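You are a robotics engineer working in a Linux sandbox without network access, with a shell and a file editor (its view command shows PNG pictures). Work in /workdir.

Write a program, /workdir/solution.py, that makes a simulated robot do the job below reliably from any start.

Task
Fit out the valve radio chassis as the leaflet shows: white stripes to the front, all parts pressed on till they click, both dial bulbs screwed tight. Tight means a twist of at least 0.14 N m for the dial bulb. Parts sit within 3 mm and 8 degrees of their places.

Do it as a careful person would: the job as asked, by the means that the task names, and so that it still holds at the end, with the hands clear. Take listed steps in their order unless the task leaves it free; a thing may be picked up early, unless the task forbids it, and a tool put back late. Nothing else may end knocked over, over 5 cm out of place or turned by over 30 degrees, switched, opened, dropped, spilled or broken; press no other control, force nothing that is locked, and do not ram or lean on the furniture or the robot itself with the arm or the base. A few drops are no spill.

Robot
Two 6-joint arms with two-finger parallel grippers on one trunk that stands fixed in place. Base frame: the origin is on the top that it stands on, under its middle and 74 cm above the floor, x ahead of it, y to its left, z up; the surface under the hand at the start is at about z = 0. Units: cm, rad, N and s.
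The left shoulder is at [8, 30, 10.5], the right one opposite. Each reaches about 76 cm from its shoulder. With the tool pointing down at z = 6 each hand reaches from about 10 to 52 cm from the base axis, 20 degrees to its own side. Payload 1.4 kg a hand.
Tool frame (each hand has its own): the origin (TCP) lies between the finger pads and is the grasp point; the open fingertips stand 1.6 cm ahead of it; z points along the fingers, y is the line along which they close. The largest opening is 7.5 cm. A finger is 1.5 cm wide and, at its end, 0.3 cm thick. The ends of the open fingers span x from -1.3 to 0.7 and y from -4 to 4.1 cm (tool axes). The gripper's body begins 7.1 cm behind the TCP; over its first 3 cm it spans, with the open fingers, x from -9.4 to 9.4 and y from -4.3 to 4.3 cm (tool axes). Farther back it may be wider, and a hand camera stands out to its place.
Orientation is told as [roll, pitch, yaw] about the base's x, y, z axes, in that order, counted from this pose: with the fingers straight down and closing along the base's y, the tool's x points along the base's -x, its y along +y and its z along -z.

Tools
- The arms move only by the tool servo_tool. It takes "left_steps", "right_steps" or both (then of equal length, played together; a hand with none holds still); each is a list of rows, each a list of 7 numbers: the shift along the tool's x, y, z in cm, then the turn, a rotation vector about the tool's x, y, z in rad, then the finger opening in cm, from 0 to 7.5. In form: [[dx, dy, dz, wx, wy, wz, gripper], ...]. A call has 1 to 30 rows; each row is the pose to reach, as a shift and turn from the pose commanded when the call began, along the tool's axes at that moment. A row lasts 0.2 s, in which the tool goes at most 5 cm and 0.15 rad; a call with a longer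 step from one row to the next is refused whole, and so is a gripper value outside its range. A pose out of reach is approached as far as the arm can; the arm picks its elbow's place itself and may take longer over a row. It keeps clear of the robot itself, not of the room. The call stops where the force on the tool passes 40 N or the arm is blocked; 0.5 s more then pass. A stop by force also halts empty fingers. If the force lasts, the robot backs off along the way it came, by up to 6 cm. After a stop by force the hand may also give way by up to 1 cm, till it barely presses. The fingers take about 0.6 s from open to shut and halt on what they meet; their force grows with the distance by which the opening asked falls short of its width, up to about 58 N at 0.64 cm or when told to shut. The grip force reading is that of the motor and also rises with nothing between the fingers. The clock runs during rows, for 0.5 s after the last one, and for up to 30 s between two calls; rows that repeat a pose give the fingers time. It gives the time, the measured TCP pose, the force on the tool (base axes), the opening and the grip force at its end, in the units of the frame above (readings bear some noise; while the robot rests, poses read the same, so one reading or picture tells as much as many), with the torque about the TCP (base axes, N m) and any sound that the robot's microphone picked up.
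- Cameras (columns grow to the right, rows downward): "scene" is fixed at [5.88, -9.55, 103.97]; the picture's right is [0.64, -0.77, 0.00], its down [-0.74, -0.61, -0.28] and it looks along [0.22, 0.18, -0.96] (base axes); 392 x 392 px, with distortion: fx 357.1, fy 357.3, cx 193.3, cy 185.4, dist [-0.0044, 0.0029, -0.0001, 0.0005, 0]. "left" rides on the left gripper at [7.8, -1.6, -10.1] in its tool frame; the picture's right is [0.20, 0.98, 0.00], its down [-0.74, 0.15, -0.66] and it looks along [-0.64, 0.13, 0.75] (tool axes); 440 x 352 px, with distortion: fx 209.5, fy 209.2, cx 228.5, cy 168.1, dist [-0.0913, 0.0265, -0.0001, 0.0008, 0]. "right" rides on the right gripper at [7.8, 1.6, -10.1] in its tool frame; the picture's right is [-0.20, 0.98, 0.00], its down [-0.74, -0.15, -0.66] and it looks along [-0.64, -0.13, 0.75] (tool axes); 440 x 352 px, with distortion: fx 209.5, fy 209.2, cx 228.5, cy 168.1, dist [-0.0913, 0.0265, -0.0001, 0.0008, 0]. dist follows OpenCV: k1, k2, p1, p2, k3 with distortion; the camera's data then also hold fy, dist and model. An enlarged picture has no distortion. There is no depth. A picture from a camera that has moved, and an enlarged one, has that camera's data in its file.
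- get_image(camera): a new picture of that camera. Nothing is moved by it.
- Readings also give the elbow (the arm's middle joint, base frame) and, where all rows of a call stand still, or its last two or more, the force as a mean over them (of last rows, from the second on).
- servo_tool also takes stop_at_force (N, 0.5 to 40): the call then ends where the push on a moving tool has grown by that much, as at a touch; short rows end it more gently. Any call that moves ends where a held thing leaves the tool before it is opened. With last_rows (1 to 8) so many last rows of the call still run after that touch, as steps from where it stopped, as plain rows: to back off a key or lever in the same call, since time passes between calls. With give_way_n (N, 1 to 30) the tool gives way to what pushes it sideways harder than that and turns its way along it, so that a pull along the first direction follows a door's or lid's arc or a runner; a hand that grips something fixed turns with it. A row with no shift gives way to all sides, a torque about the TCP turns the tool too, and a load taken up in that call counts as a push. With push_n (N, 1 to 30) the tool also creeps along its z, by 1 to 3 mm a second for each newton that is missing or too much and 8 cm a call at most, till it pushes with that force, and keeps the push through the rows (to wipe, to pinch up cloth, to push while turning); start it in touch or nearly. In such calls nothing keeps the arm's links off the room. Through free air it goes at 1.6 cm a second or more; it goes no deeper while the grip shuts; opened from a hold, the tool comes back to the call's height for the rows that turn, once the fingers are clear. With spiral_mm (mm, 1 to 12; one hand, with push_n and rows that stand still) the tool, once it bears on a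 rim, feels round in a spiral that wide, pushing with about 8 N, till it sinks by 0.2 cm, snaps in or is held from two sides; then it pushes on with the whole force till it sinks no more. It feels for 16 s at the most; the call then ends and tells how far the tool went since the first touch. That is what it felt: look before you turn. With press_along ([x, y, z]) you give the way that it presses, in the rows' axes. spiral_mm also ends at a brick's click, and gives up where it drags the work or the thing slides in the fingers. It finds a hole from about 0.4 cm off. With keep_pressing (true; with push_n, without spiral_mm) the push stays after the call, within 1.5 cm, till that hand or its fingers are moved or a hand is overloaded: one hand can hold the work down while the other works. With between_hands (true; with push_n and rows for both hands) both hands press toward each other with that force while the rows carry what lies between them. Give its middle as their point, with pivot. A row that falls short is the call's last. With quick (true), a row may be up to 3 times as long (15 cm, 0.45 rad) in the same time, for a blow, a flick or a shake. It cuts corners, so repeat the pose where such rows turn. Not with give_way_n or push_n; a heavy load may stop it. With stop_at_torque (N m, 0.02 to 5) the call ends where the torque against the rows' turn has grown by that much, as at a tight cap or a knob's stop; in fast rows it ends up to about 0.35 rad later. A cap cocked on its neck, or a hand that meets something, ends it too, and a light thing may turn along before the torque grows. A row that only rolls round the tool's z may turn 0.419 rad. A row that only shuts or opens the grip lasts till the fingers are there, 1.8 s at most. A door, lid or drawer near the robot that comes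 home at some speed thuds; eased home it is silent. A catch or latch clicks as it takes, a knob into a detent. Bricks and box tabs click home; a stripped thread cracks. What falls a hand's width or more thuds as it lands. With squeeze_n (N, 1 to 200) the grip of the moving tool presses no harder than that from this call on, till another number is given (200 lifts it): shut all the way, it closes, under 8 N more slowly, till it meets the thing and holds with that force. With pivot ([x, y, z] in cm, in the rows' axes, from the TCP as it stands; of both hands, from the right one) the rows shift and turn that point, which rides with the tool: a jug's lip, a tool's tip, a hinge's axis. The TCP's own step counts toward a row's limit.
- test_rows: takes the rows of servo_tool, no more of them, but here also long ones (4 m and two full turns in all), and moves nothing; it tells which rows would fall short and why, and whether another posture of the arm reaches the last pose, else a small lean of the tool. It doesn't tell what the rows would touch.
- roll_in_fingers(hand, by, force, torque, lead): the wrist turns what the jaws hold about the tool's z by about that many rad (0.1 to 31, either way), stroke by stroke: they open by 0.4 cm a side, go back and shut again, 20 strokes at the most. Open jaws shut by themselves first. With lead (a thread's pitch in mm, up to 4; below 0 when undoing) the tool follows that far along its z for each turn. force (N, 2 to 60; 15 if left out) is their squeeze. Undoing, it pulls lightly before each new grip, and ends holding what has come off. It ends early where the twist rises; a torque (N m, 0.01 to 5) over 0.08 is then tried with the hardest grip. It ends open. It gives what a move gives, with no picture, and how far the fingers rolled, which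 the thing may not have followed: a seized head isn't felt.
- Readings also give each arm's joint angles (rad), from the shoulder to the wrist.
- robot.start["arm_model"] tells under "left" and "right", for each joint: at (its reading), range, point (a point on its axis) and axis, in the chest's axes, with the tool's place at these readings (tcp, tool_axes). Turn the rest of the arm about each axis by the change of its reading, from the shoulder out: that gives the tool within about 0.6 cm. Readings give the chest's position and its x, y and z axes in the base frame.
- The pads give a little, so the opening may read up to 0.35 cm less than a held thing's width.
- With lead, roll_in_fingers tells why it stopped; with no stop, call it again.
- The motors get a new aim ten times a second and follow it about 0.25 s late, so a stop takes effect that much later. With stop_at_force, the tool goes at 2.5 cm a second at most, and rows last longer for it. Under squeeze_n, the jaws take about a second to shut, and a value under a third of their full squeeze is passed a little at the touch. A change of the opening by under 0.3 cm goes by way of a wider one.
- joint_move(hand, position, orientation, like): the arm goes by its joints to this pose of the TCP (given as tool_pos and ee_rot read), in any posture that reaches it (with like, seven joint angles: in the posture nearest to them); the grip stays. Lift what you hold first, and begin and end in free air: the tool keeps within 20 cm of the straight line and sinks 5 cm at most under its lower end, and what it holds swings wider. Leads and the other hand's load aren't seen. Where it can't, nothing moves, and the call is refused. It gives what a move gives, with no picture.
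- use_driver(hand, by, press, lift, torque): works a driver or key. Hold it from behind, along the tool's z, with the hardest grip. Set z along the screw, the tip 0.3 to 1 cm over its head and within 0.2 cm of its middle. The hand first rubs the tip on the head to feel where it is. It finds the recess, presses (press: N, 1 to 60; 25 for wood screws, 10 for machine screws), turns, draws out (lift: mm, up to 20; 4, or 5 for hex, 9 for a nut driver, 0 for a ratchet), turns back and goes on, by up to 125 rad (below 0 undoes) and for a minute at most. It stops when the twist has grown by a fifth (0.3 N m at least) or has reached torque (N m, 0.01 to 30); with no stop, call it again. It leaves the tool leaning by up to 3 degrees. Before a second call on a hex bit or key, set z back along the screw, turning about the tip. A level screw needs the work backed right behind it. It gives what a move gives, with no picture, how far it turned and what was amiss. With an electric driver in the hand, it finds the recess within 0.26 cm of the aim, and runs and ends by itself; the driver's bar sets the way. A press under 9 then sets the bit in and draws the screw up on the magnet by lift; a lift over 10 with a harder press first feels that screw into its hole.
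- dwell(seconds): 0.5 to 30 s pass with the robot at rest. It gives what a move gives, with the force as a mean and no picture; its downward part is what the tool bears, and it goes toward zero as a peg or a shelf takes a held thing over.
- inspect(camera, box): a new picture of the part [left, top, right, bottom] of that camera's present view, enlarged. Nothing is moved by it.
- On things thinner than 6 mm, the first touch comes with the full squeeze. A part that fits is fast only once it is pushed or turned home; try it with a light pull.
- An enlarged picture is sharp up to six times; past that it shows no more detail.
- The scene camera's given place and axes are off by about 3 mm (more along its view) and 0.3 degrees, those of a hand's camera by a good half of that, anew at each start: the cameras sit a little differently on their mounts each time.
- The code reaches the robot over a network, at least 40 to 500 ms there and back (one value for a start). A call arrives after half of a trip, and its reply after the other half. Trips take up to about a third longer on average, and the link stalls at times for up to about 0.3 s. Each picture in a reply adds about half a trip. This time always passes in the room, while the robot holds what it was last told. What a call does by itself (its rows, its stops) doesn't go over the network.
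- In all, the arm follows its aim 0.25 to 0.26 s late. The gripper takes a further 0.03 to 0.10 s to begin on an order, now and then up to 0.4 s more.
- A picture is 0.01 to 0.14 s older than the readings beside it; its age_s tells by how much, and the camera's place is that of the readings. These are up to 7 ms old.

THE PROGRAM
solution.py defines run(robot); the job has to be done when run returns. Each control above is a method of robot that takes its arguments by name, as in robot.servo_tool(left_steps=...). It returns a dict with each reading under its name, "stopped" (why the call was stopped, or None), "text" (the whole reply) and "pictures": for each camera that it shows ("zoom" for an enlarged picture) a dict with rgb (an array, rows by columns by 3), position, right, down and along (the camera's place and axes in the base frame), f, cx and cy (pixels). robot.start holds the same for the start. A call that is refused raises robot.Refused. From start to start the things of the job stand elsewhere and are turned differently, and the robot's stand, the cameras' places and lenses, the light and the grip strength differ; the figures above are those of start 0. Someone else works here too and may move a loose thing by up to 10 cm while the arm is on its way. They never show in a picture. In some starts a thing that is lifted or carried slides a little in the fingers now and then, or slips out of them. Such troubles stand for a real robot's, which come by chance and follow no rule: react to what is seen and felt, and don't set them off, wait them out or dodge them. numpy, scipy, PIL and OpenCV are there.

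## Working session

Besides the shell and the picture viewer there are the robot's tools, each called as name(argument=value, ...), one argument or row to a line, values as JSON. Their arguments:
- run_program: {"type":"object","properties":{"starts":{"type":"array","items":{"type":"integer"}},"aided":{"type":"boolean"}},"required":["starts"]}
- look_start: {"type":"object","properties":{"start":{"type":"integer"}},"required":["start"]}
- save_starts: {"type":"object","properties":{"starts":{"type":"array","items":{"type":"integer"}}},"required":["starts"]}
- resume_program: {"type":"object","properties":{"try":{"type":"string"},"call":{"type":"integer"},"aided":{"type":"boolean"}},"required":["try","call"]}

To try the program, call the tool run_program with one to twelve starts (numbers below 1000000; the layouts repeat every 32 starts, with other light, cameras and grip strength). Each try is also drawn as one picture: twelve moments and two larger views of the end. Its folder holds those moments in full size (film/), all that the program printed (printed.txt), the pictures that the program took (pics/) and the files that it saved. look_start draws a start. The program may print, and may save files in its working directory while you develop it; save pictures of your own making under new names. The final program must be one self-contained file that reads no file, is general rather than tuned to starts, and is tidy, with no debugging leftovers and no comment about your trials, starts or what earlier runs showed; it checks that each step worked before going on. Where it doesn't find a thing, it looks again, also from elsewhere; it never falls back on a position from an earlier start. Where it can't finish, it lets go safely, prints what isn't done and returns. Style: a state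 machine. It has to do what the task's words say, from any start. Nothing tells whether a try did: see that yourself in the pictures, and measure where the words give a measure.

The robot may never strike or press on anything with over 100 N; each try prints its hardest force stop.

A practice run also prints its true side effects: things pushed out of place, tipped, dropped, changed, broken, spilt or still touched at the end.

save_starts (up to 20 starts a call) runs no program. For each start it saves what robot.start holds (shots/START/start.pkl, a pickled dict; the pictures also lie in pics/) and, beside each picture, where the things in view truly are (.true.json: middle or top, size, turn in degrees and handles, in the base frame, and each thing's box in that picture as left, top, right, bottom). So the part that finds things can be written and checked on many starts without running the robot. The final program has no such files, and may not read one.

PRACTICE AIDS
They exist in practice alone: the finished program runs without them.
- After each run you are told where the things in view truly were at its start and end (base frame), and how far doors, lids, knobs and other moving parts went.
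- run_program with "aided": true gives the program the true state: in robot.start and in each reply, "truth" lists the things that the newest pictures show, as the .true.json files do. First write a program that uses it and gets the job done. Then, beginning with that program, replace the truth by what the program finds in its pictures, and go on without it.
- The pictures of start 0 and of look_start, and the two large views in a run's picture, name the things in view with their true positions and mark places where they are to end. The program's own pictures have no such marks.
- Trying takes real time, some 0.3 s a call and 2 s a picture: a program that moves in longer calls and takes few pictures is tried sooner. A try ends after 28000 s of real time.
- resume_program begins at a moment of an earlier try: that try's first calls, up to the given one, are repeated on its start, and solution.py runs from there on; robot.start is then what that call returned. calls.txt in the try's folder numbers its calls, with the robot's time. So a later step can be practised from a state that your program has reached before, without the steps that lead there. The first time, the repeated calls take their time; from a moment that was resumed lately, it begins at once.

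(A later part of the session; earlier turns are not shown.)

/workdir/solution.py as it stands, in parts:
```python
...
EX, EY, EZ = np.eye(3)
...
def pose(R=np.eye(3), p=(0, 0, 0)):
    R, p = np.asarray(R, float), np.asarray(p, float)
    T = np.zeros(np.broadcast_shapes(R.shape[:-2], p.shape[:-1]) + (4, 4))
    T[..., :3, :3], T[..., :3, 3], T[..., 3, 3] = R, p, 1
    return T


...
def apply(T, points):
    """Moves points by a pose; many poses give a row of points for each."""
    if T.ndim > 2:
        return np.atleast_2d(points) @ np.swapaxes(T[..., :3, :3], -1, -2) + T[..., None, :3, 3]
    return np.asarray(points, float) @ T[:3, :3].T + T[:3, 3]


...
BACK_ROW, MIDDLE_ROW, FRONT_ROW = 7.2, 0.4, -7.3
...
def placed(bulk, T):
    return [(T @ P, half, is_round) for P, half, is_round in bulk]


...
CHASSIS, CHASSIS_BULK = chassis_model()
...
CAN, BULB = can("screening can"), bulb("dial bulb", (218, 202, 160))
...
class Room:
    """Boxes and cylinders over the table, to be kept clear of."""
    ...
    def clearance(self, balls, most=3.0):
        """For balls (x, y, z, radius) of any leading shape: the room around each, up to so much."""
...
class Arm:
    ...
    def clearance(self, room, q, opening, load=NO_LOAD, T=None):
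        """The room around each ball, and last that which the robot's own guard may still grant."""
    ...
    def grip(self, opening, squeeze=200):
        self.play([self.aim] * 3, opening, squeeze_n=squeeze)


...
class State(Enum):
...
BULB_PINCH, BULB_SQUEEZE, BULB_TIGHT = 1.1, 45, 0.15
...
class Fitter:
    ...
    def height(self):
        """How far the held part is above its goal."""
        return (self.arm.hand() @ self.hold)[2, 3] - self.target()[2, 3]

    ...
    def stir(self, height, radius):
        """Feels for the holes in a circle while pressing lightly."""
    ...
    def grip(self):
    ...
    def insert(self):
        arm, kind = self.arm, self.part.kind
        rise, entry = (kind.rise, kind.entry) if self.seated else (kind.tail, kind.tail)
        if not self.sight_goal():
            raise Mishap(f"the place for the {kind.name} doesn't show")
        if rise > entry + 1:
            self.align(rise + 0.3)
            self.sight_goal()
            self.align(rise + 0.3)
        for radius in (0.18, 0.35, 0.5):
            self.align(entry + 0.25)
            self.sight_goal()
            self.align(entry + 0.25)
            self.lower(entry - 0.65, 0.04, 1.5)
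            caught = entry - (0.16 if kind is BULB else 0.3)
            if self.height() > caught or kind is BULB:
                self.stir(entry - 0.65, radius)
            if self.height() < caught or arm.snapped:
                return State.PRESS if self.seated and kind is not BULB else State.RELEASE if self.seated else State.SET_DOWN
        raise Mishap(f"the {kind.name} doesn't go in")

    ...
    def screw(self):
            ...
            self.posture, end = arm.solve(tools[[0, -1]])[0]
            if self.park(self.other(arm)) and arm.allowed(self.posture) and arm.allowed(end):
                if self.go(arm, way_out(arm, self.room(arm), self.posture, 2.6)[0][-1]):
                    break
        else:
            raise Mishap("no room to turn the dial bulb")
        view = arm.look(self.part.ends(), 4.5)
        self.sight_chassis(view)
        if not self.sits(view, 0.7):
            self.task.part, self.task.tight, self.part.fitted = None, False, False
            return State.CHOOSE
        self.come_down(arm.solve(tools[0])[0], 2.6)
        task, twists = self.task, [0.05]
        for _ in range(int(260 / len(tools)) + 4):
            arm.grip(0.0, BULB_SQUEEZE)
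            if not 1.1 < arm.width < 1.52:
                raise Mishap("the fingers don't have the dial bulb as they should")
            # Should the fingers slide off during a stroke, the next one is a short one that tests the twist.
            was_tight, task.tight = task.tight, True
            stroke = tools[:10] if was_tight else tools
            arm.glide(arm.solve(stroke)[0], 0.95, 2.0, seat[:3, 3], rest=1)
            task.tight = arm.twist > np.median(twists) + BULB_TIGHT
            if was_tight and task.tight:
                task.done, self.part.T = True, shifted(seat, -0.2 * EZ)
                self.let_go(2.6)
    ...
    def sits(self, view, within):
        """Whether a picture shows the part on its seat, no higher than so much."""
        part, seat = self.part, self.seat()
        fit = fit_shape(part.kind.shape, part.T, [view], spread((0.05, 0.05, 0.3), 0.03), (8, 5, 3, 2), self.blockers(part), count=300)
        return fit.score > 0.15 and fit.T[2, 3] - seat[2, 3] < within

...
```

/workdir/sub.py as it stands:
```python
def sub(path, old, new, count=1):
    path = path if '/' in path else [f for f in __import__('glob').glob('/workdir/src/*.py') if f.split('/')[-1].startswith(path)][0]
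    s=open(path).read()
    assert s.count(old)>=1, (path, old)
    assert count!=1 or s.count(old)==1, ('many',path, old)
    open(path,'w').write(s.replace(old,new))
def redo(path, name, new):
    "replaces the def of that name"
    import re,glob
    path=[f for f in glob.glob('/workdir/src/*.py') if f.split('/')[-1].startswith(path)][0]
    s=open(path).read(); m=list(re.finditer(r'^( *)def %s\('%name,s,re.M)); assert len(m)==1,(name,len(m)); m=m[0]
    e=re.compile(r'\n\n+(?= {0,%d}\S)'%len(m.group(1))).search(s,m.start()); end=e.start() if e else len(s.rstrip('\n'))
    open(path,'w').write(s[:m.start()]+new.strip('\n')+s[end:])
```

```bash
cd /workdir; cat src/[a-h]_*.py > solution.py; awk '/DONE dial/{f=1} f' runs/041_start101/out.txt | cut -c1-150 | head -150; tail -40 runs/041_start101/out.txt | cut -c1-150
```

```text
    DONE dial bulb
CHOOSE dial bulb t335 call 177 view 26 cpu 24
INSPECT dial bulb t335 call 177 view 26 cpu 24
      chassis not seen, view 27
      search best 0.75 n186 s0.8 view 28
      search sight_thing 0.76 n186 s0.5 view 28
      learn 0.76 n186 s0.5 [-0.    0.03  0.08  0.31  0.03 -0.21]
    thing dial bulb True [ 26.05 -18.88   2.05] [4.19 1.13]
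PLAN dial bulb t338 call 181 view 28 cpu 24
    plan dial bulb cost 0.46 direct 583 873
APPROACH dial bulb t338 call 181 view 28 cpu 24
      search sight_thing 0.72 n188 s1.4 view 29
      learn 0.71 n188 s1.5 [ 0.14 -0.22  0.04 -0.96  0.99  1.06]
    thing dial bulb True [ 26.13 -18.99   2.07] [5.27 1.55]
    pick right 26 of 1800 z [-0.03  0.   -1.  ]
GRIP dial bulb t348 call 186 view 29 cpu 25
    down [-0.08 -0.09 -0.26 -0.27  0.32  0.16] [ 0.5 -0.4 -0.3]
    grip (0.0,) 1.36
    lifted F [ 0.1 -0.2 -1.6]
CARRY dial bulb t360 call 196 view 29 cpu 25
    goal True None [22.11  2.24  6.  ] [29.83  0.  ] q [1.1  0.53 1.21 1.37 0.01 0.09]
INSERT dial bulb t363 call 198 view 29 cpu 25
      learn 0.67 n227 s1.8 [ 0.11 -0.24  0.04 -0.06 -0.14 -0.12]
      sight_load 0.16 n86 s0.5 [-0.06 -0.03 -0.04 -0.16  0.12 -0.05]
      search sight_load 0.39 n112 s1.2 view 30
    load [0. 0. 0. 0. 0. 0.]
    align [0.97] off [-0.01  0.02  1.04  0.05  0.06  0.04] F [0.6 0.1 1. ] w 1.35
      learn 0.60 n217 s2.3 [ 0.06 -0.12  0.02 -0.02  0.04 -0.13]
      sight_load 0.42 n126 s0.5 [-0.03  0.    0.03 -0.49  0.02  0.08]
    load [ 0.01  0.03 -0.03  0.23  0.44 -0.04]
    align [0.97] off [-0.07 -0.12  0.92 -0.17  0.26 -0.04] F [-0.6 -0.6 -1.4] w 1.34
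    lower [0.07 0.04 1.5 ] off [-0.06 -0.07  0.75  0.05  0.13  0.02] F [-0.8  1.7  5.4] w 1.34
    stir [0.07 0.18] off [-0.13 -0.08  0.71  0.43 -0.1  -0.03] F [0.2 0.7 6. ] w 1.34
    align [0.97] off [-0.05 -0.11  0.83 -0.64  0.38 -0.11] F [0.3 2.8 0.3] w 1.34
      search sight_chassis 0.57 n198 s2.6 view 32
      learn 0.67 n197 s0.3 [ 0.16  0.08  0.16  0.39 -0.05 -0.27]
      sight_load 0.37 n121 s0.4 [ 0.04  0.05 -0.02  0.99 -0.2  -0.01]
    load [-0.05  0.02 -0.02 -0.07 -0.52 -0.1 ]
    align [0.97] off [-0.06 -0.11  0.78 -0.56  0.41 -0.05] F [ 1.5  4.2 -2.6] w 1.34
    lower [0.07 0.04 1.5 ] off [-0.09 -0.1   0.67  0.31 -0.18  0.04] F [1.3 3.9 3.6] w 1.34
    stir [0.07 0.35] off [-0.13 -0.05  0.67  0.16 -0.38 -0.  ] F [0.1 1.1 3.1] w 1.34
    align [0.97] off [-0.07 -0.1   0.78 -0.52  0.22  0.04] F [-0.6  2.1 -2.8] w 1.34
      learn 0.65 n198 s1.4 [ 0.03  0.02  0.04  0.06 -0.01 -0.01]
      sight_load 0.37 n124 s0.3 [-0.02 -0.02 -0.01 -0.01 -0.   -0.06]
    load [-0.03  0.02 -0.01 -0.07 -0.51 -0.04]
    align [0.97] off [-0.1  -0.14  0.77 -0.47  0.35  0.19] F [ -5.4  -6.  -13.7] w 1.34
    lower [0.07 0.04 1.5 ] off [-0.11 -0.11  0.66  0.17  0.    0.12] F [-1.1  1.7  0.9] w 1.34
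    stir [0.07 0.5 ] off [-0.16 -0.05  0.67 -0.06 -0.04 -0.02] F [-0.4  0.7  1. ] w 1.34
   ## Mishap("the dial bulb doesn't go in")
RECOVER dial bulb t425 call 238 view 33 cpu 26
CARRY dial bulb t429 call 241 view 33 cpu 26
    goal True None [22.11  2.24  6.  ] [104.83   0.  ] q [ 1.26  0.49  1.3   1.37  0.11 -1.04]
INSERT dial bulb t433 call 244 view 33 cpu 26
      learn 0.74 n346 s2.1 [-0.22 -0.05 -0.11 -0.28  0.22  0.1 ]
      sight_load 0.35 n115 s0.4 [ 0.03 -0.   -0.01  0.21  0.08 -0.  ]
    load [-0.01  0.    0.01  0.02 -0.71 -0.03]
    align [0.97] off [-0.   -0.11  0.74 -0.56 -0.06 -0.04] F [ 0.  -4.6 -2.4] w 1.34
      learn 0.74 n279 s0.4 [-0.14  0.02 -0.04 -0.13  0.17  0.05]
      sight_load 0.37 n124 s0.3 [-0.   -0.02 -0.03 -0.29 -0.31 -0.09]
    load [-0.    0.01  0.03  0.02 -0.29  0.07]
    align [0.97] off [-0.05  0.05  1.04  0.17  0.11  0.17] F [-0.7 -2.  -1. ] w 1.34
    lower [0.07 0.04 1.5 ] off [-0.01  0.12  0.94  1.11 -0.11  0.04] F [-0.1  1.4  7. ] w 1.34
    stir [0.07 0.18] off [-0.01 -0.01  0.67  0.25 -0.38  0.15] F [2.1 1.5 4.8] w 1.34
    align [0.97] off [-0.05  0.11  1.02 -0.    0.14  0.02] F [-0.4 -3.4 -0.2] w 1.33
      learn 0.70 n310 s1.5 [ 0.02 -0.05 -0.03 -0.06  0.02 -0.03]
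      sight_load 0.32 n123 s0.3 [ 0.01  0.01 -0.    0.04 -0.1   0.07]
    load [-0.    0.    0.04  0.12 -0.24  0.02]
    align [0.97] off [-0.01  0.04  0.99  0.02  0.03 -0.05] F [1.  2.8 4.9] w 1.33
    lower [0.07 0.04 1.5 ] off [ 0.15 -0.05  0.64 -0.07 -0.52 -0.  ] F [1.  1.6 7.5] w 1.33
    stir [0.07 0.35] off [ 0.03 -0.01  0.65  0.42 -0.41  0.22] F [0.9 2.5 5.8] w 1.33
    align [0.97] off [-0.09  0.14  1.02  0.09  0.1  -0.09] F [-0.2  1.1  3.8] w 1.33
      learn 0.69 n316 s0.2 [-0.01  0.12  0.03  0.19 -0.02  0.05]
      sight_load 0.33 n121 s0.3 [ 0.   -0.    0.    0.02  0.14  0.02]
    load [-0.   -0.    0.03  0.04 -0.36 -0.01]
    align [0.97] off [ 0.07 -0.07  0.99 -0.16 -0.23  0.04] F [ 0.  -2.9 -1.5] w 1.33
    lower [0.07 0.04 1.5 ] off [ 0.02 -0.05  0.63  0.37 -0.26  0.09] F [0.5 2.3 7.2] w 1.33
    stir [0.07 0.5 ] off [-0.03 -0.02  0.67  0.34 -0.23 -0.45] F [1.3 3.  5.5] w 1.33
   ## Mishap("the dial bulb doesn't go in")
RECOVER dial bulb t493 call 284 view 37 cpu 26
CARRY dial bulb t496 call 287 view 37 cpu 27
    goal False board [ 26.13 -18.99   2.07] [5.27 1.55] q [ 0.51  0.19  1.88  1.19 -0.01 -0.09]
INSERT dial bulb t501 call 290 view 37 cpu 27
      search sight_thing 0.79 n78 s1.1 view 38
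      learn 0.79 n129 s1.4 [ 0.2  -0.16 -0.22 -0.27  0.11  0.56]
    thing board True [ 32.44 -15.01  -0.01] [4.87 0.03]
      sight_load 0.44 n75 s0.3 [-0.01  0.02  0.02  0.14  0.02 -0.02]
    load [-0.    0.02  0.02 -0.08 -0.43 -0.01]
    align [1.15] off [ 0.06  0.04  1.29  0.24 -0.15 -0.21] F [-0.6  1.1  7.3] w 1.33
      search sight_thing 0.75 n78 s1.0 view 39
      learn 0.75 n129 s1.3 [ 0.07  0.03 -0.06 -0.1  -0.01 -0.02]
    thing board True [ 32.48 -14.96  -0.02] [4.85 0.06]
      sight_load 0.45 n76 s0.2 [-0.01 -0.02  0.01 -0.39  0.19 -0.01]
    load [ 0.01  0.01  0.01  0.11 -0.04  0.04]
    align [1.15] off [ 0.02 -0.02  1.35  0.11  0.04  0.18] F [ 1.4  1.2 11.2] w 1.33
    lower [0.25 0.04 1.5 ] off [-0.18 -0.09  0.49 -0.1   0.71 -0.  ] F [ 3.1  1.6 11.5] w 1.33
    stir [0.25 0.18] off [-0.18 -0.05  0.51  0.1   0.03 -0.2 ] F [-1.4 -0.2  5.1] w 1.33
SET_DOWN dial bulb t521 call 304 view 39 cpu 27
    lower [-0.3   0.06] off [-0.23 -0.03  0.47  0.01  0.1  -0.  ] F [-0.2 -0.8 12. ] w 1.33
RELEASE dial bulb t524 call 305 view 39 cpu 27
    grip (2.2600000000000002,) 2.23
    grip (7.5,) 7.46
CHOOSE dial bulb t531 call 311 view 39 cpu 27
INSPECT dial bulb t531 call 311 view 39 cpu 27
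      chassis not seen, view 40
      search best 0.76 n170 s1.2 view 41
      search sight_thing 0.78 n170 s0.7 view 41
      learn 0.78 n170 s0.7 [-0.03  0.07  0.12  0.79 -0.09  1.52]
    thing dial bulb True [ 26.43 -19.08   2.07] [9.79 2.25]
PLAN dial bulb t534 call 315 view 41 cpu 27
    plan dial bulb cost 0.55 direct 577 871
APPROACH dial bulb t534 call 315 view 41 cpu 27
      search sight_thing 0.71 n189 s1.8 view 42
      learn 0.71 n189 s1.9 [-0.21  0.06  0.12 -1.74  0.64  1.18]
    thing dial bulb True [ 26.32 -19.03   2.17] [10.94  1.61]
    pick right 25 of 1800 z [-0.03  0.01 -1.  ]
GRIP dial bulb t539 call 318 view 42 cpu 28
    down [-0.03 -0.07 -0.04 -0.21  0.11 -0.03] [ 0.6 -0.1  1.2]
    grip (0.0,) 1.35
    lifted F [ 0.5  0.3 -1.1]
CARRY dial bulb t548 call 325 view 42 cpu 28
    goal True None [22.11  2.24  6.  ] [-30.17   0.  ] q [0.99 0.38 1.43 1.31 0.   1.3 ]
INSERT dial bulb t551 call 327 view 42 cpu 28
      learn 0.65 n273 s1.7 [-0.15 -0.05  0.06  0.12 -0.18 -0.03]
      sight_load 0.20 n90 s0.3 [-0.03 -0.01 -0.03 -0.08 -0.06 -0.03]
      search sight_load 0.48 n115 s1.1 view 43
    load [0. 0. 0. 0. 0. 0.]
    align [0.97] off [-0.08 -0.03  0.8  -0.27  0.38  0.12] F [-3.  -0.3 -3. ] w 1.34
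      search sight_chassis 0.59 n186 s2.3 view 44
      learn 0.61 n181 s0.5 [ 0.15 -0.21  0.02 -0.05 -0.22 -0.01]
      sight_load 0.41 n121 s1.0 [ 0.07 -0.06 -0.08 -0.56 -1.37 -0.06]
    load [-0.09 -0.04  0.07  0.16 -1.47  0.06]
    align [0.97] off [-0.07  0.13  0.94  0.4   0.52  0.11] F [1.7 3.4 0.1] w 1.34
    lower [0.07 0.04 1.5 ] off [-0.06  0.12  0.7   1.21 -0.08  0.08] F [-1.2 -0.1  1.9] w 1.34
    stir [0.07 0.18] off [-0.07  0.13  0.68  1.15  0.33 -0.16] F [-3.3 -2.5  2. ] w 1.34
    align [0.97] off [-0.02  0.11  1.07  0.14 -0.    0.11] F [3.7 3.7 4.1] w 1.34
      search sight_chassis 0.59 n202 s2.4 view 45
      learn 0.61 n204 s0.4 [-0.14  0.17  0.05  0.2  -0.22  0.26]
      sight_load 0.37 n125 s1.0 [0.   0.   0.01 0.02 0.05 0.05]
    load [-0.08 -0.03  0.06  0.17 -1.42  0.01]
    align [0.97] off [-0.    0.01  0.95 -0.06  0.13  0.11] F [0.4 2.5 1.5] w 1.34
    lower [0.07 0.04 1.5 ] off [-0.03  0.08  0.71  0.45 -0.27  0.12] F [1.7 2.5 5.2] w 1.34
    stir [0.07 0.35] off [ 0.09  0.    0.67  0.46 -0.26  0.09] F [-1.9 -3.1  3.3] w 1.34
    align [0.97] off [ 0.08  0.03  1.01 -0.2  -0.26  0.04] F [0.  0.1 0.4] w 1.34
      learn 0.59 n201 s1.0 [ 0.01 -0.03 -0.   -0.04 -0.05  0.03]
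      sight_load 0.40 n120 s1.1 [-0.   -0.    0.01 -0.05 -0.34  0.06]
    load [-0.08 -0.04  0.05  0.12 -1.76 -0.06]
    align [0.97] off [ 0.01 -0.02  0.96 -0.2  -0.02 -0.13] F [ 1.2  0.6 -0.3] w 1.34
    lower [0.07 0.04 1.5 ] off [ 0.01  0.06  0.73  0.31  0.21 -0.15] F [1.5 1.3 6.8] w 1.34
    stir [0.07 0.5 ] off [-0.08  0.11  0.68  0.84 -0.    0.23] F [-3.6 -2.5  3.1] w 1.34
   ## Mishap("the dial bulb doesn't go in")
    lower [0.07 0.04 1.5 ] off [-0.24 -0.2  -0.27 -0.36  0.78  0.2 ] F [0.  0.5 1.3] w 1.34
    stir [0.07 0.35] off [-0.13 -0.06 -0.27 -0.24  0.66 -0.28] F [-0.2 -0.2  1.9] w 1.34
RELEASE dial bulb t660 call 393 view 49 cpu 29
    grip (2.25,) 2.25
    grip (7.5,) 7.45
CHOOSE dial bulb t667 call 399 view 49 cpu 29
SCREW dial bulb t667 call 399 view 49 cpu 29
      learn 0.65 n364 s0.7 [ 0.03  0.04  0.03  0.05 -0.02 -0.06]
      sits 0.16 n122 s0.5 [ 0.01 -0.   -0.13  0.05  0.11 -0.01]
    sits True
    down [-0.01  0.02 -0.02  0.05 -0.15  0.34] [ 0.8 -0.5  1.5]
    grip (0.0, 45) 0.03
   ## Mishap("the fingers don't have the dial bulb as they should")
RECOVER dial bulb t678 call 409 view 50 cpu 30
    grip (1.35,) 1.43
    grip (7.5,) 7.51
CHOOSE dial bulb t685 call 415 view 50 cpu 30
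SCREW dial bulb t685 call 415 view 50 cpu 30
      learn 0.64 n379 s0.6 [-0.14 -0.12 -0.01 -0.11  0.15 -0.49]
      sits 0.17 n123 s0.4 [-0.01  0.   -0.1  -0.07 -0.1   0.01]
    sits True
    down [-0.04  0.09 -0.21  0.31  0.21  0.07] [-1.6  2.8 -1.2]
    grip (0.0, 45) 0.01
   ## Mishap("the fingers don't have the dial bulb as they should")
RECOVER dial bulb t707 call 430 view 51 cpu 30
    grip (1.35,) 1.41
    grip (7.5,) 7.5
CHOOSE dial bulb t715 call 436 view 51 cpu 30
SCREW dial bulb t715 call 436 view 51 cpu 30
      learn 0.68 n319 s0.5 [ 0.11  0.12  0.05  0.07 -0.04  0.41]
      sits 0.17 n121 s0.5 [-0.01 -0.   -0.15  0.08 -0.15 -0.  ]
    sits True
    down [ 0.03  0.04  0.01 -0.17 -0.02 -0.  ] [ 0.  -0.1  1. ]
    grip (0.0, 45) 0.0
   ## Mishap("the fingers don't have the dial bulb as they should")
RECOVER dial bulb t726 call 446 view 52 cpu 31
    grip (1.35,) 1.39
    grip (7.5,) 7.52
CHOOSE dial bulb t734 call 452 view 52 cpu 31
FINISH dial bulb t734 call 452 view 52 cpu 31
```

```bash
cd /workdir && cat runs/03[34]_start*/out.txt | awk '/^[A-Z_]+ /{st=$1; b=($3=="bulb")} b&&st=="SCREW"&&/^      sits/{print $2}' | sort -n | tr '\n' ' '; echo; cat runs/03[34]_start*/out.txt | awk '/goal /{seat=($2=="True")} /^[A-Z_]+ /{ if($1=="RELEASE"&&$3=="bulb"&&seat) print last} /stir/{s=$0; sub(/.*off \[/,"",s); split(s,a," "); last=a[3]}' | sort -n | tr '\n' ' '
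```

```text
0.16 0.20 0.25 0.26 0.28 0.28 0.28 0.48 0.52 0.52 0.57 0.57 0.57 0.57 0.58 0.59 0.59 0.60 0.60 0.60 0.60 0.61 0.61 0.61 0.62 0.62 0.63 0.63 0.63 0.63 0.63 0.64 0.64 0.64 0.64 0.64 0.64 0.64 0.65 0.65 0.65 0.66 0.66 0.67 0.67 0.67 0.68 0.68 0.68 0.68 0.69 0.69 0.70 0.70 0.71 0.72 0.73 0.73 0.75 0.75 0.79 
0.19 0.19 0.24 0.25 0.25 0.26 0.26 0.27 0.27 0.29 0.29 0.3 0.3 0.31 0.32 0.32 0.33 0.34 0.34 0.34 0.34 0.34 0.34 0.35 0.36 0.36 0.36 0.37 0.37 0.38 0.38 0.38 0.38 0.38 0.38 0.39 0.4 0.4 0.4 0.4 0.41 0.41 0.42 0.44 0.46 0.47 0.5 0.53 
```

```bash
cd /workdir && cat > tmp/e135.py <<'EOF'
from sub import *
sub('h', """            caught = entry - (0.16 if kind is BULB else 0.3)
            if self.height() > caught or kind is BULB:
                self.stir(entry - 0.65, radius)
            if self.height() < caught or arm.snapped:
                return State.PRESS if self.seated and kind is not BULB else State.RELEASE if self.seated else State.SET_DOWN
""", """            # A bulb sinks hardly deeper into its holder than its height may be misjudged, so a second go has more leeway.
            caught = entry - (0.3 if kind is not BULB else 0.06 - radius / 4 if threaded and self.setbacks else 0.16)
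            if self.height() > caught or kind is BULB:
                self.stir(entry - 0.65, radius)
            beside = threaded and self.height() < -0.05
            if self.height() < caught and not beside or arm.snapped:
                return State.RELEASE if threaded else State.PRESS if self.seated else State.SET_DOWN
""")
sub('h', """        rise, entry = (kind.rise, kind.entry) if self.seated else (kind.tail, kind.tail)
""", """        rise, entry = (kind.rise, kind.entry) if self.seated else (kind.tail, kind.tail)
        threaded = self.seated and kind is BULB
""")
sub('h', """        if not self.sits(view, 0.7):
""", """        if self.part.misses >= 2 or not self.sits(view, 0.7):
""")
sub('h', """            arm.grip(0.0, BULB_SQUEEZE)
""", """            arm.grip(0.0, BULB_SQUEEZE)
            self.part.misses = self.part.misses + 1 if arm.width < 0.3 else 0
""")
EOF
PYTHONPATH=. python tmp/e135.py; cat src/[a-h]_*.py > solution.py; cp solution.py tmp/final_3.py; python lint.py solution.py; diff tmp/final_2.py solution.py | grep -c '^>' ; python -c "
from solution import *
R=Room(placed(CHASSIS_BULK,np.eye(4)))
for z in (4.0,4.5,5.0,5.8,6.3): print(z,R.clearance(np.r_[apply(pose(p=(FRONT_ROW,9.6,z)),EZ),BULB.radius]))"; for r in 033 034 035 040 041; do echo $r $(stat -c %y runs/${r}_*/solution.py | cut -c12-16 | sort | tr '\n' ' ') '|' $(stat -c %y runs/${r}_*/film.png | cut -c12-16 | sort | tr '\n' ' ') '|' $(wc -l runs/${r}_*/calls.txt | awk '{print $1}' | sort -n | tr '\n' ' '); done; stat -c '%y %n' tmp/final_1.py
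```

```text
undefined set()
unknown attrs set()
unused ['__add__', 'approach', 'calibrate', 'carry', 'check', 'choose', 'find_chassis', 'finish', 'insert', 'plan', 'press', 'recover', 'release', 'review', 'screw', 'set_down', 'survey']
long lines []
14
4.0 -1.53
4.5 -1.0699999
5.0 -0.57
5.8 0.2300002
6.3 0.73000026
033 13:04 13:04 13:04 13:04 13:05 13:05 13:05 13:05 13:05 13:05 13:05 13:05 | 00:00 00:00 00:00 00:00 00:00 00:00 00:00 00:00 00:00 00:00 00:00 00:00 | 1046 1136 1168 1186 1197 1205 1249 1342 1382 1396 1431 1534 15272
034 14:54 14:54 14:54 14:54 14:55 14:55 14:55 14:55 14:55 14:55 14:55 14:55 | 00:00 00:00 00:00 00:00 00:00 00:00 00:00 00:00 00:00 00:00 00:00 00:00 | 1114 1122 1197 1201 1202 1209 1235 1240 1263 1334 1363 1596 15076
035 16:01 16:01 16:01 16:01 16:02 16:02 16:02 16:02 16:02 16:02 16:02 | 00:00 00:00 00:00 00:00 00:00 00:00 00:00 00:00 00:00 00:00 00:00 | 1110 1171 1181 1201 1258 1260 1365 1381 1489 1511 1609 14536
040 18:29 18:29 18:29 18:29 18:29 18:29 18:29 18:29 18:29 18:29 18:29 | 00:00 00:00 00:00 00:00 00:00 00:00 00:00 00:00 00:00 00:00 00:00 | 1111 1116 1118 1146 1150 1228 1240 1293 1320 1337 1766 13825
041 19:39 | 00:00 | 454
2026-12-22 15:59:26.035904151 +0000 tmp/final_1.py
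```

run_program(
  starts=[108,109,110,111,112,113,133],
  aided=false,
)

```text
start 108: the program ran to its end; ended at 1750 s after 1212 calls; force stops 0; side effects: none; picture: runs/042_start108/film.png
truly, at the start (base frame, cm): valve radio chassis middle [30.0, 17.0, 4.4], turned -90.0 degrees; red valve middle [28.4, 46.0, 5.8], turned -70.0 degrees; red valve middle [28.4, 39.0, 5.8], turned -115.0 degrees; gold valve middle [34.8, 46.0, 5.8], turned -105.0 degrees; clear glass valve middle [34.8, 39.0, 6.2], turned -60.0 degrees; black valve middle [41.2, 46.0, 6.0], turned -120.0 degrees; green coil middle [57.7, -11.1, 3.1], turned 41.0 degrees; yellow coil middle [44.4, 20.4, 3.1], turned -101.0 degrees; purple coil middle [48.8, 12.4, 3.1], turned 104.0 degrees; screening can middle [47.6, 46.0, 5.6], turned -90.0 degrees; screening can middle [21.2, 46.4, 5.6], turned -11.0 degrees; screening can middle [22.0, 39.0, 5.6], turned -90.0 degrees; blue capacitor middle [43.9, 33.1, 1.9], turned 44.0 degrees; blue capacitor middle [47.1, 26.3, 1.5], turned 99.0 degrees; dial bulb middle [28.4, -5.0, 2.7], turned -90.0 degrees; dial bulb middle [28.4, -12.0, 2.7], turned -90.0 degrees
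truly, at the end (base frame, cm): valve radio chassis middle [30.0, 17.0, 4.4], turned -90.0 degrees; red valve middle [30.5, 25.4, 9.7], turned -90.0 degrees; red valve middle [30.4, 14.2, 9.7], turned -89.0 degrees; gold valve middle [30.3, 3.0, 9.7], turned -91.0 degrees; clear glass valve middle [37.3, 30.5, 10.1], turned -91.0 degrees; black valve middle [37.2, 11.4, 9.9], turned -89.0 degrees; screening can middle [30.5, 31.0, 7.8], turned -105.0 degrees; screening can middle [30.4, 19.8, 7.8], turned -56.0 degrees; screening can middle [30.4, 8.6, 7.8], turned -77.0 degrees; blue capacitor middle [37.2, 24.2, 8.6], turned 80.0 degrees; blue capacitor middle [37.2, 18.0, 8.6], turned 86.0 degrees; dial bulb middle [22.7, 26.6, 6.5], turned -139.0 degrees; dial bulb middle [22.7, 7.4, 6.5], turned -136.0 degrees; brown fluted knob middle [22.7, 12.1, 5.8], turned -41.0 degrees; brown fluted knob middle [22.7, 21.9, 5.8], turned 93.0 degrees; black fluted knob middle [22.7, 17.0, 5.8], turned 63.0 degrees
grip: the hand met something on its way down

start 109: the program ran to its end; ended at 1686 s after 1132 calls; force stops 0; side effects: none; picture: runs/042_start109/film.png
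truly, at the start (base frame, cm): valve radio chassis middle [30.2, 12.0, 4.4], turned -91.0 degrees; red valve middle [29.4, 41.4, 5.8], turned -73.0 degrees; red valve middle [29.1, 34.4, 5.8], turned -118.0 degrees; gold valve middle [35.8, 41.1, 5.8], turned -108.0 degrees; clear glass valve middle [35.4, 34.1, 6.2], turned -63.0 degrees; black valve middle [42.2, 40.8, 6.0], turned -123.0 degrees; green coil middle [46.5, -2.6, 3.1], turned -61.0 degrees; yellow coil middle [47.4, 5.4, 3.1], turned -75.0 degrees; purple coil middle [65.5, -15.9, 3.1], turned -154.0 degrees; screening can middle [48.6, 40.5, 5.6], turned -93.0 degrees; screening can middle [23.0, 41.7, 5.6], turned -93.0 degrees; screening can middle [22.7, 34.7, 5.6], turned -93.0 degrees; blue capacitor middle [8.2, 13.6, 1.5], turned 112.0 degrees; blue capacitor middle [48.6, 15.5, 1.5], turned -96.0 degrees; dial bulb middle [28.4, -10.0, 2.7], turned -90.0 degrees; dial bulb middle [28.4, -17.0, 2.7], turned -90.0 degrees
truly, at the end (base frame, cm): valve radio chassis middle [30.2, 12.0, 4.4], turned -91.0 degrees; red valve middle [30.7, 20.4, 9.7], turned -92.0 degrees; red valve middle [30.5, 9.2, 9.7], turned -90.0 degrees; gold valve middle [30.3, -2.0, 9.7], turned -92.0 degrees; clear glass valve middle [37.7, 25.3, 10.1], turned -91.0 degrees; black valve middle [37.3, 6.2, 9.9], turned -91.0 degrees; screening can middle [30.8, 26.0, 7.8], turned -104.0 degrees; screening can middle [30.6, 14.8, 7.8], turned -136.0 degrees; screening can middle [30.4, 3.6, 7.8], turned -118.0 degrees; blue capacitor middle [37.5, 19.0, 8.6], turned 158.0 degrees; blue capacitor middle [37.4, 12.8, 8.6], turned 163.0 degrees; dial bulb middle [23.1, 21.7, 6.5], turned -164.0 degrees; dial bulb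 middle [22.7, 2.5, 6.5], turned -107.0 degrees; brown fluted knob middle [23.0, 17.0, 5.8], turned 28.0 degrees; brown fluted knob middle [22.8, 7.2, 5.8], turned 29.0 degrees; black fluted knob middle [22.9, 12.1, 5.8], turned 95.0 degrees
screw: stopped in row 24 (left hand): the held thing left the tool; the commanded pose is now the measured one
press: stopped in row 7 (right hand): the arm was blocked; the commanded pose is now the measured one

start 110: the program ran to its end; ended at 2384 s after 1455 calls; force stops 0; side effects: none; picture: runs/042_start110/film.png
truly, at the start (base frame, cm): valve radio chassis middle [27.2, 41.7, 4.4], turned -90.0 degrees; red valve middle [25.0, 71.7, 5.8], turned -74.0 degrees; red valve middle [24.5, 64.7, 5.8], turned -119.0 degrees; gold valve middle [31.4, 71.3, 5.8], turned -109.0 degrees; clear glass valve middle [30.9, 64.3, 6.2], turned -64.0 degrees; black valve middle [37.8, 70.9, 6.0], turned -124.0 degrees; green coil middle [45.6, 34.4, 3.1], turned 168.0 degrees; yellow coil middle [52.5, 6.2, 3.1], turned 80.0 degrees; purple coil middle [59.1, 13.5, 3.1], turned 161.0 degrees; screening can middle [44.2, 70.5, 5.6], turned -94.0 degrees; screening can middle [18.6, 72.1, 5.6], turned -94.0 degrees; screening can middle [18.2, 65.1, 5.6], turned -94.0 degrees; blue capacitor middle [8.2, 48.3, 1.5], turned 30.0 degrees; blue capacitor middle [56.9, 69.6, 1.5], turned 46.0 degrees; dial bulb middle [28.4, 20.0, 2.7], turned -90.0 degrees; dial bulb middle [28.4, 13.0, 2.7], turned -90.0 degrees
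truly, at the end (base frame, cm): valve radio chassis middle [27.2, 41.7, 4.4], turned -90.0 degrees; red valve middle [27.6, 50.1, 9.7], turned -88.0 degrees; red valve middle [27.6, 38.9, 9.7], turned -88.0 degrees; gold valve middle [27.5, 27.7, 9.7], turned -88.0 degrees; clear glass valve middle [34.4, 55.2, 10.1], turned -89.0 degrees; black valve middle [34.3, 36.1, 9.9], turned -89.0 degrees; screening can middle [27.6, 33.3, 7.8], turned -116.0 degrees; screening can middle [27.6, 55.7, 7.8], turned 150.0 degrees; screening can middle [27.6, 44.5, 7.8], turned -150.0 degrees; blue capacitor middle [34.4, 42.7, 8.6], turned 56.0 degrees; blue capacitor middle [34.4, 48.9, 8.6], turned -24.0 degrees; dial bulb middle [19.9, 51.3, 6.5], turned 2.0 degrees; dial bulb middle [19.9, 32.1, 6.5], turned 2.0 degrees; brown fluted knob middle [19.9, 46.6, 5.8], turned 169.0 degrees; brown fluted knob middle [19.9, 36.8, 5.8], turned -73.0 degrees; black fluted knob middle [19.9, 41.7, 5.8], turned 47.0 degrees
screw: the fingers don't have the dial bulb as they should
screw: the fingers don't have the dial bulb as they should

start 111: the simulator could not run this start; take another

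start 112: the program ran to its end; ended at 6143 s after 3816 calls; force stops 1, the hardest at 40 N; side effects: none; picture: runs/042_start112/film.png
truly, at the start (base frame, cm): valve radio chassis middle [25.4, 12.4, 4.4], turned -92.0 degrees; red valve middle [28.4, 41.0, 5.8], turned -70.0 degrees; red valve middle [28.4, 34.0, 5.8], turned -115.0 degrees; gold valve middle [34.8, 41.0, 5.8], turned -105.0 degrees; clear glass valve middle [34.8, 34.0, 6.2], turned -60.0 degrees; black valve middle [41.2, 41.0, 6.0], turned -120.0 degrees; green coil middle [46.2, -0.5, 3.1], turned 42.0 degrees; yellow coil middle [13.2, -13.2, 3.1], turned 116.0 degrees; purple coil middle [48.5, 13.9, 3.1], turned -77.0 degrees; screening can middle [47.6, 41.0, 5.6], turned -90.0 degrees; screening can middle [22.0, 41.0, 5.6], turned -90.0 degrees; screening can middle [22.0, 34.0, 5.6], turned -90.0 degrees; blue capacitor middle [46.6, 25.3, 1.5], turned 91.0 degrees; blue capacitor middle [59.4, 39.3, 1.5], turned 65.0 degrees; dial bulb middle [29.2, -9.8, 2.7], turned -91.0 degrees; dial bulb middle [29.1, -16.8, 2.7], turned -91.0 degrees
truly, at the end (base frame, cm): valve radio chassis middle [25.4, 12.4, 4.4], turned -92.0 degrees; red valve middle [26.1, 46.3, 1.7], turned -97.0 degrees; red valve middle [26.1, 20.7, 9.7], turned -91.0 degrees; gold valve middle [34.8, 41.0, 5.8], turned -105.0 degrees; clear glass valve middle [26.6, -12.4, 3.8], turned -82.0 degrees; black valve middle [29.5, 20.0, 6.5], turned 5.0 degrees; green coil middle [26.4, 26.3, 7.5], turned -93.0 degrees; screening can middle [41.4, 41.9, 4.2], turned -89.0 degrees; screening can middle [25.6, 15.1, 8.0], turned 137.0 degrees; screening can middle [25.5, 4.0,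 7.8], turned -123.0 degrees; blue capacitor middle [32.6, 13.1, 8.6], turned -6.0 degrees; blue capacitor middle [50.1, 18.6, 1.5], turned 0.0 degrees; dial bulb middle [18.5, 22.2, 6.5], turned 64.0 degrees; dial bulb middle [17.7, 3.1, 6.5], turned -47.0 degrees; brown fluted knob middle [18.3, 17.5, 5.8], turned -150.0 degrees; brown fluted knob middle [17.9, 7.8, 5.8], turned 153.0 degrees
insert: the clear valve can't be brought over its place
press: stopped in row 2 (left hand): the force on the tool passed its limit at 40 N (the readings are from after the stop); the commanded pose is now the measured one
grip: the fingers don't have the screening can as they should
approach: no way to take hold of the screening can
grip: the hand met something on its way down
approach: no way to take hold of the capacitor
approach: no way to take hold of the clear valve
grip: the arm fell short
approach: no way to take hold of the screening can
approach: no way to take hold of the screening can
approach: no way to take hold of the screening can
approach: no way to take hold of the screening can
approach: no way to take hold of the red valve
approach: no way to take hold of the red valve
approach: no way to take hold of the red valve
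approach: no way to take hold of the red valve
Not done: the capacitor at (7.2, 7.2) on the chassis.
Not done: the black valve at (7.2, -5.6) on the chassis.
Not done: the clear valve at (7.2, 13.5) on the chassis.
Not done: the screening can at (0.4, 14.0) on the chassis.
Not done: the gold valve at (0.4, -14.0) on the chassis.
Not done: the red valve at (0.4, -2.8) on the chassis.

start 113: the simulator could not run this start; take another

start 133: the program ran to its end; ended at 1758 s after 1206 calls; force stops 0; side effects: none; picture: runs/042_start133/film.png
truly, at the start (base frame, cm): valve radio chassis middle [30.0, 12.0, 4.4], turned -90.0 degrees; red valve middle [27.0, 40.7, 5.8], turned -71.0 degrees; red valve middle [26.9, 33.7, 5.8], turned -116.0 degrees; gold valve middle [33.4, 40.7, 5.8], turned -106.0 degrees; clear glass valve middle [33.3, 33.7, 6.2], turned -61.0 degrees; black valve middle [39.8, 40.6, 6.0], turned -121.0 degrees; green coil middle [45.1, -3.3, 3.1], turned 108.0 degrees; yellow coil middle [61.1, -17.1, 3.1], turned 55.0 degrees; purple coil middle [47.4, 5.5, 3.1], turned 80.0 degrees; screening can middle [46.2, 40.5, 5.6], turned -91.0 degrees; screening can middle [20.6, 40.8, 5.6], turned -91.0 degrees; screening can middle [20.5, 33.8, 5.6], turned -91.0 degrees; blue capacitor middle [55.0, 37.6, 1.5], turned -141.0 degrees; blue capacitor middle [46.8, 13.8, 1.5], turned -123.0 degrees; dial bulb middle [26.4, -11.6, 2.7], turned -85.0 degrees; dial bulb middle [27.0, -18.6, 2.7], turned -85.0 degrees
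truly, at the end (base frame, cm): valve radio chassis middle [30.0, 12.0, 4.4], turned -90.0 degrees; red valve middle [30.4, 20.4, 9.7], turned -92.0 degrees; red valve middle [30.4, 9.2, 9.7], turned -88.0 degrees; gold valve middle [30.4, -2.0, 9.7], turned -91.0 degrees; clear glass valve middle [37.3, 25.5, 10.2], turned -91.0 degrees; black valve middle [37.2, 6.4, 9.9], turned -90.0 degrees; screening can middle [30.4, 26.0, 7.8], turned -105.0 degrees; screening can middle [30.4, 14.8, 7.8], turned -119.0 degrees; screening can middle [30.4, 3.6, 7.8], turned -61.0 degrees; blue capacitor middle [37.2, 19.2, 8.6], turned -26.0 degrees; blue capacitor middle [37.2, 13.0, 8.6], turned 146.0 degrees; dial bulb middle [22.7, 21.6, 6.5], turned -134.0 degrees; dial bulb middle [22.7, 2.4, 6.5], turned -46.0 degrees; brown fluted knob middle [22.7, 16.9, 5.8], turned 178.0 degrees; brown fluted knob middle [22.7, 7.1, 5.8], turned 35.0 degrees; black fluted knob middle [22.7, 12.0, 5.8], turned -89.0 degrees
grip: the hand doesn't get all the way down
```

```bash
cd /workdir; cmp solution.py runs/042_start133/solution.py && echo same; python -c "
import cv2,numpy as np
cv2.imwrite('tmp/s.png',np.hstack([cv2.imread(f'runs/{r}/film.png')[600:1000,120:520] for r in ('042_start112','040_start104','040_start106')]))"
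```

```text
same
```

View /workdir/tmp/s.png

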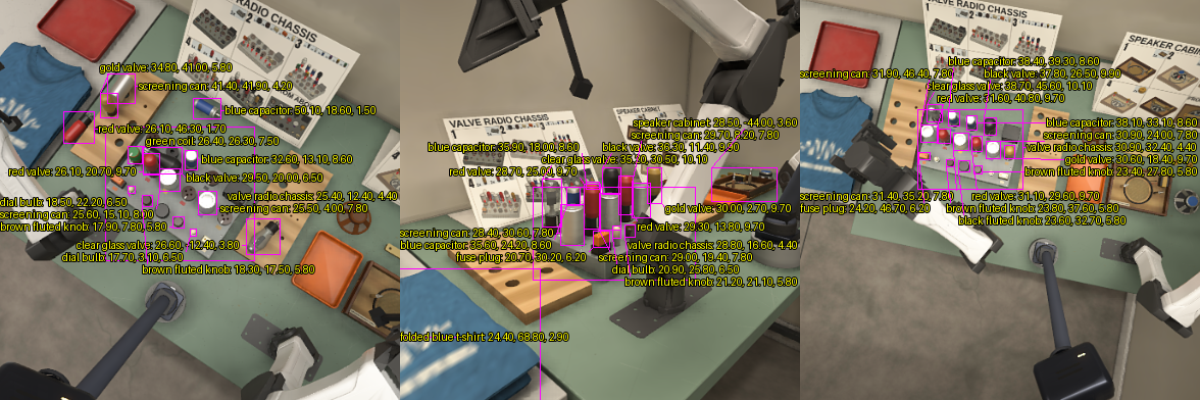

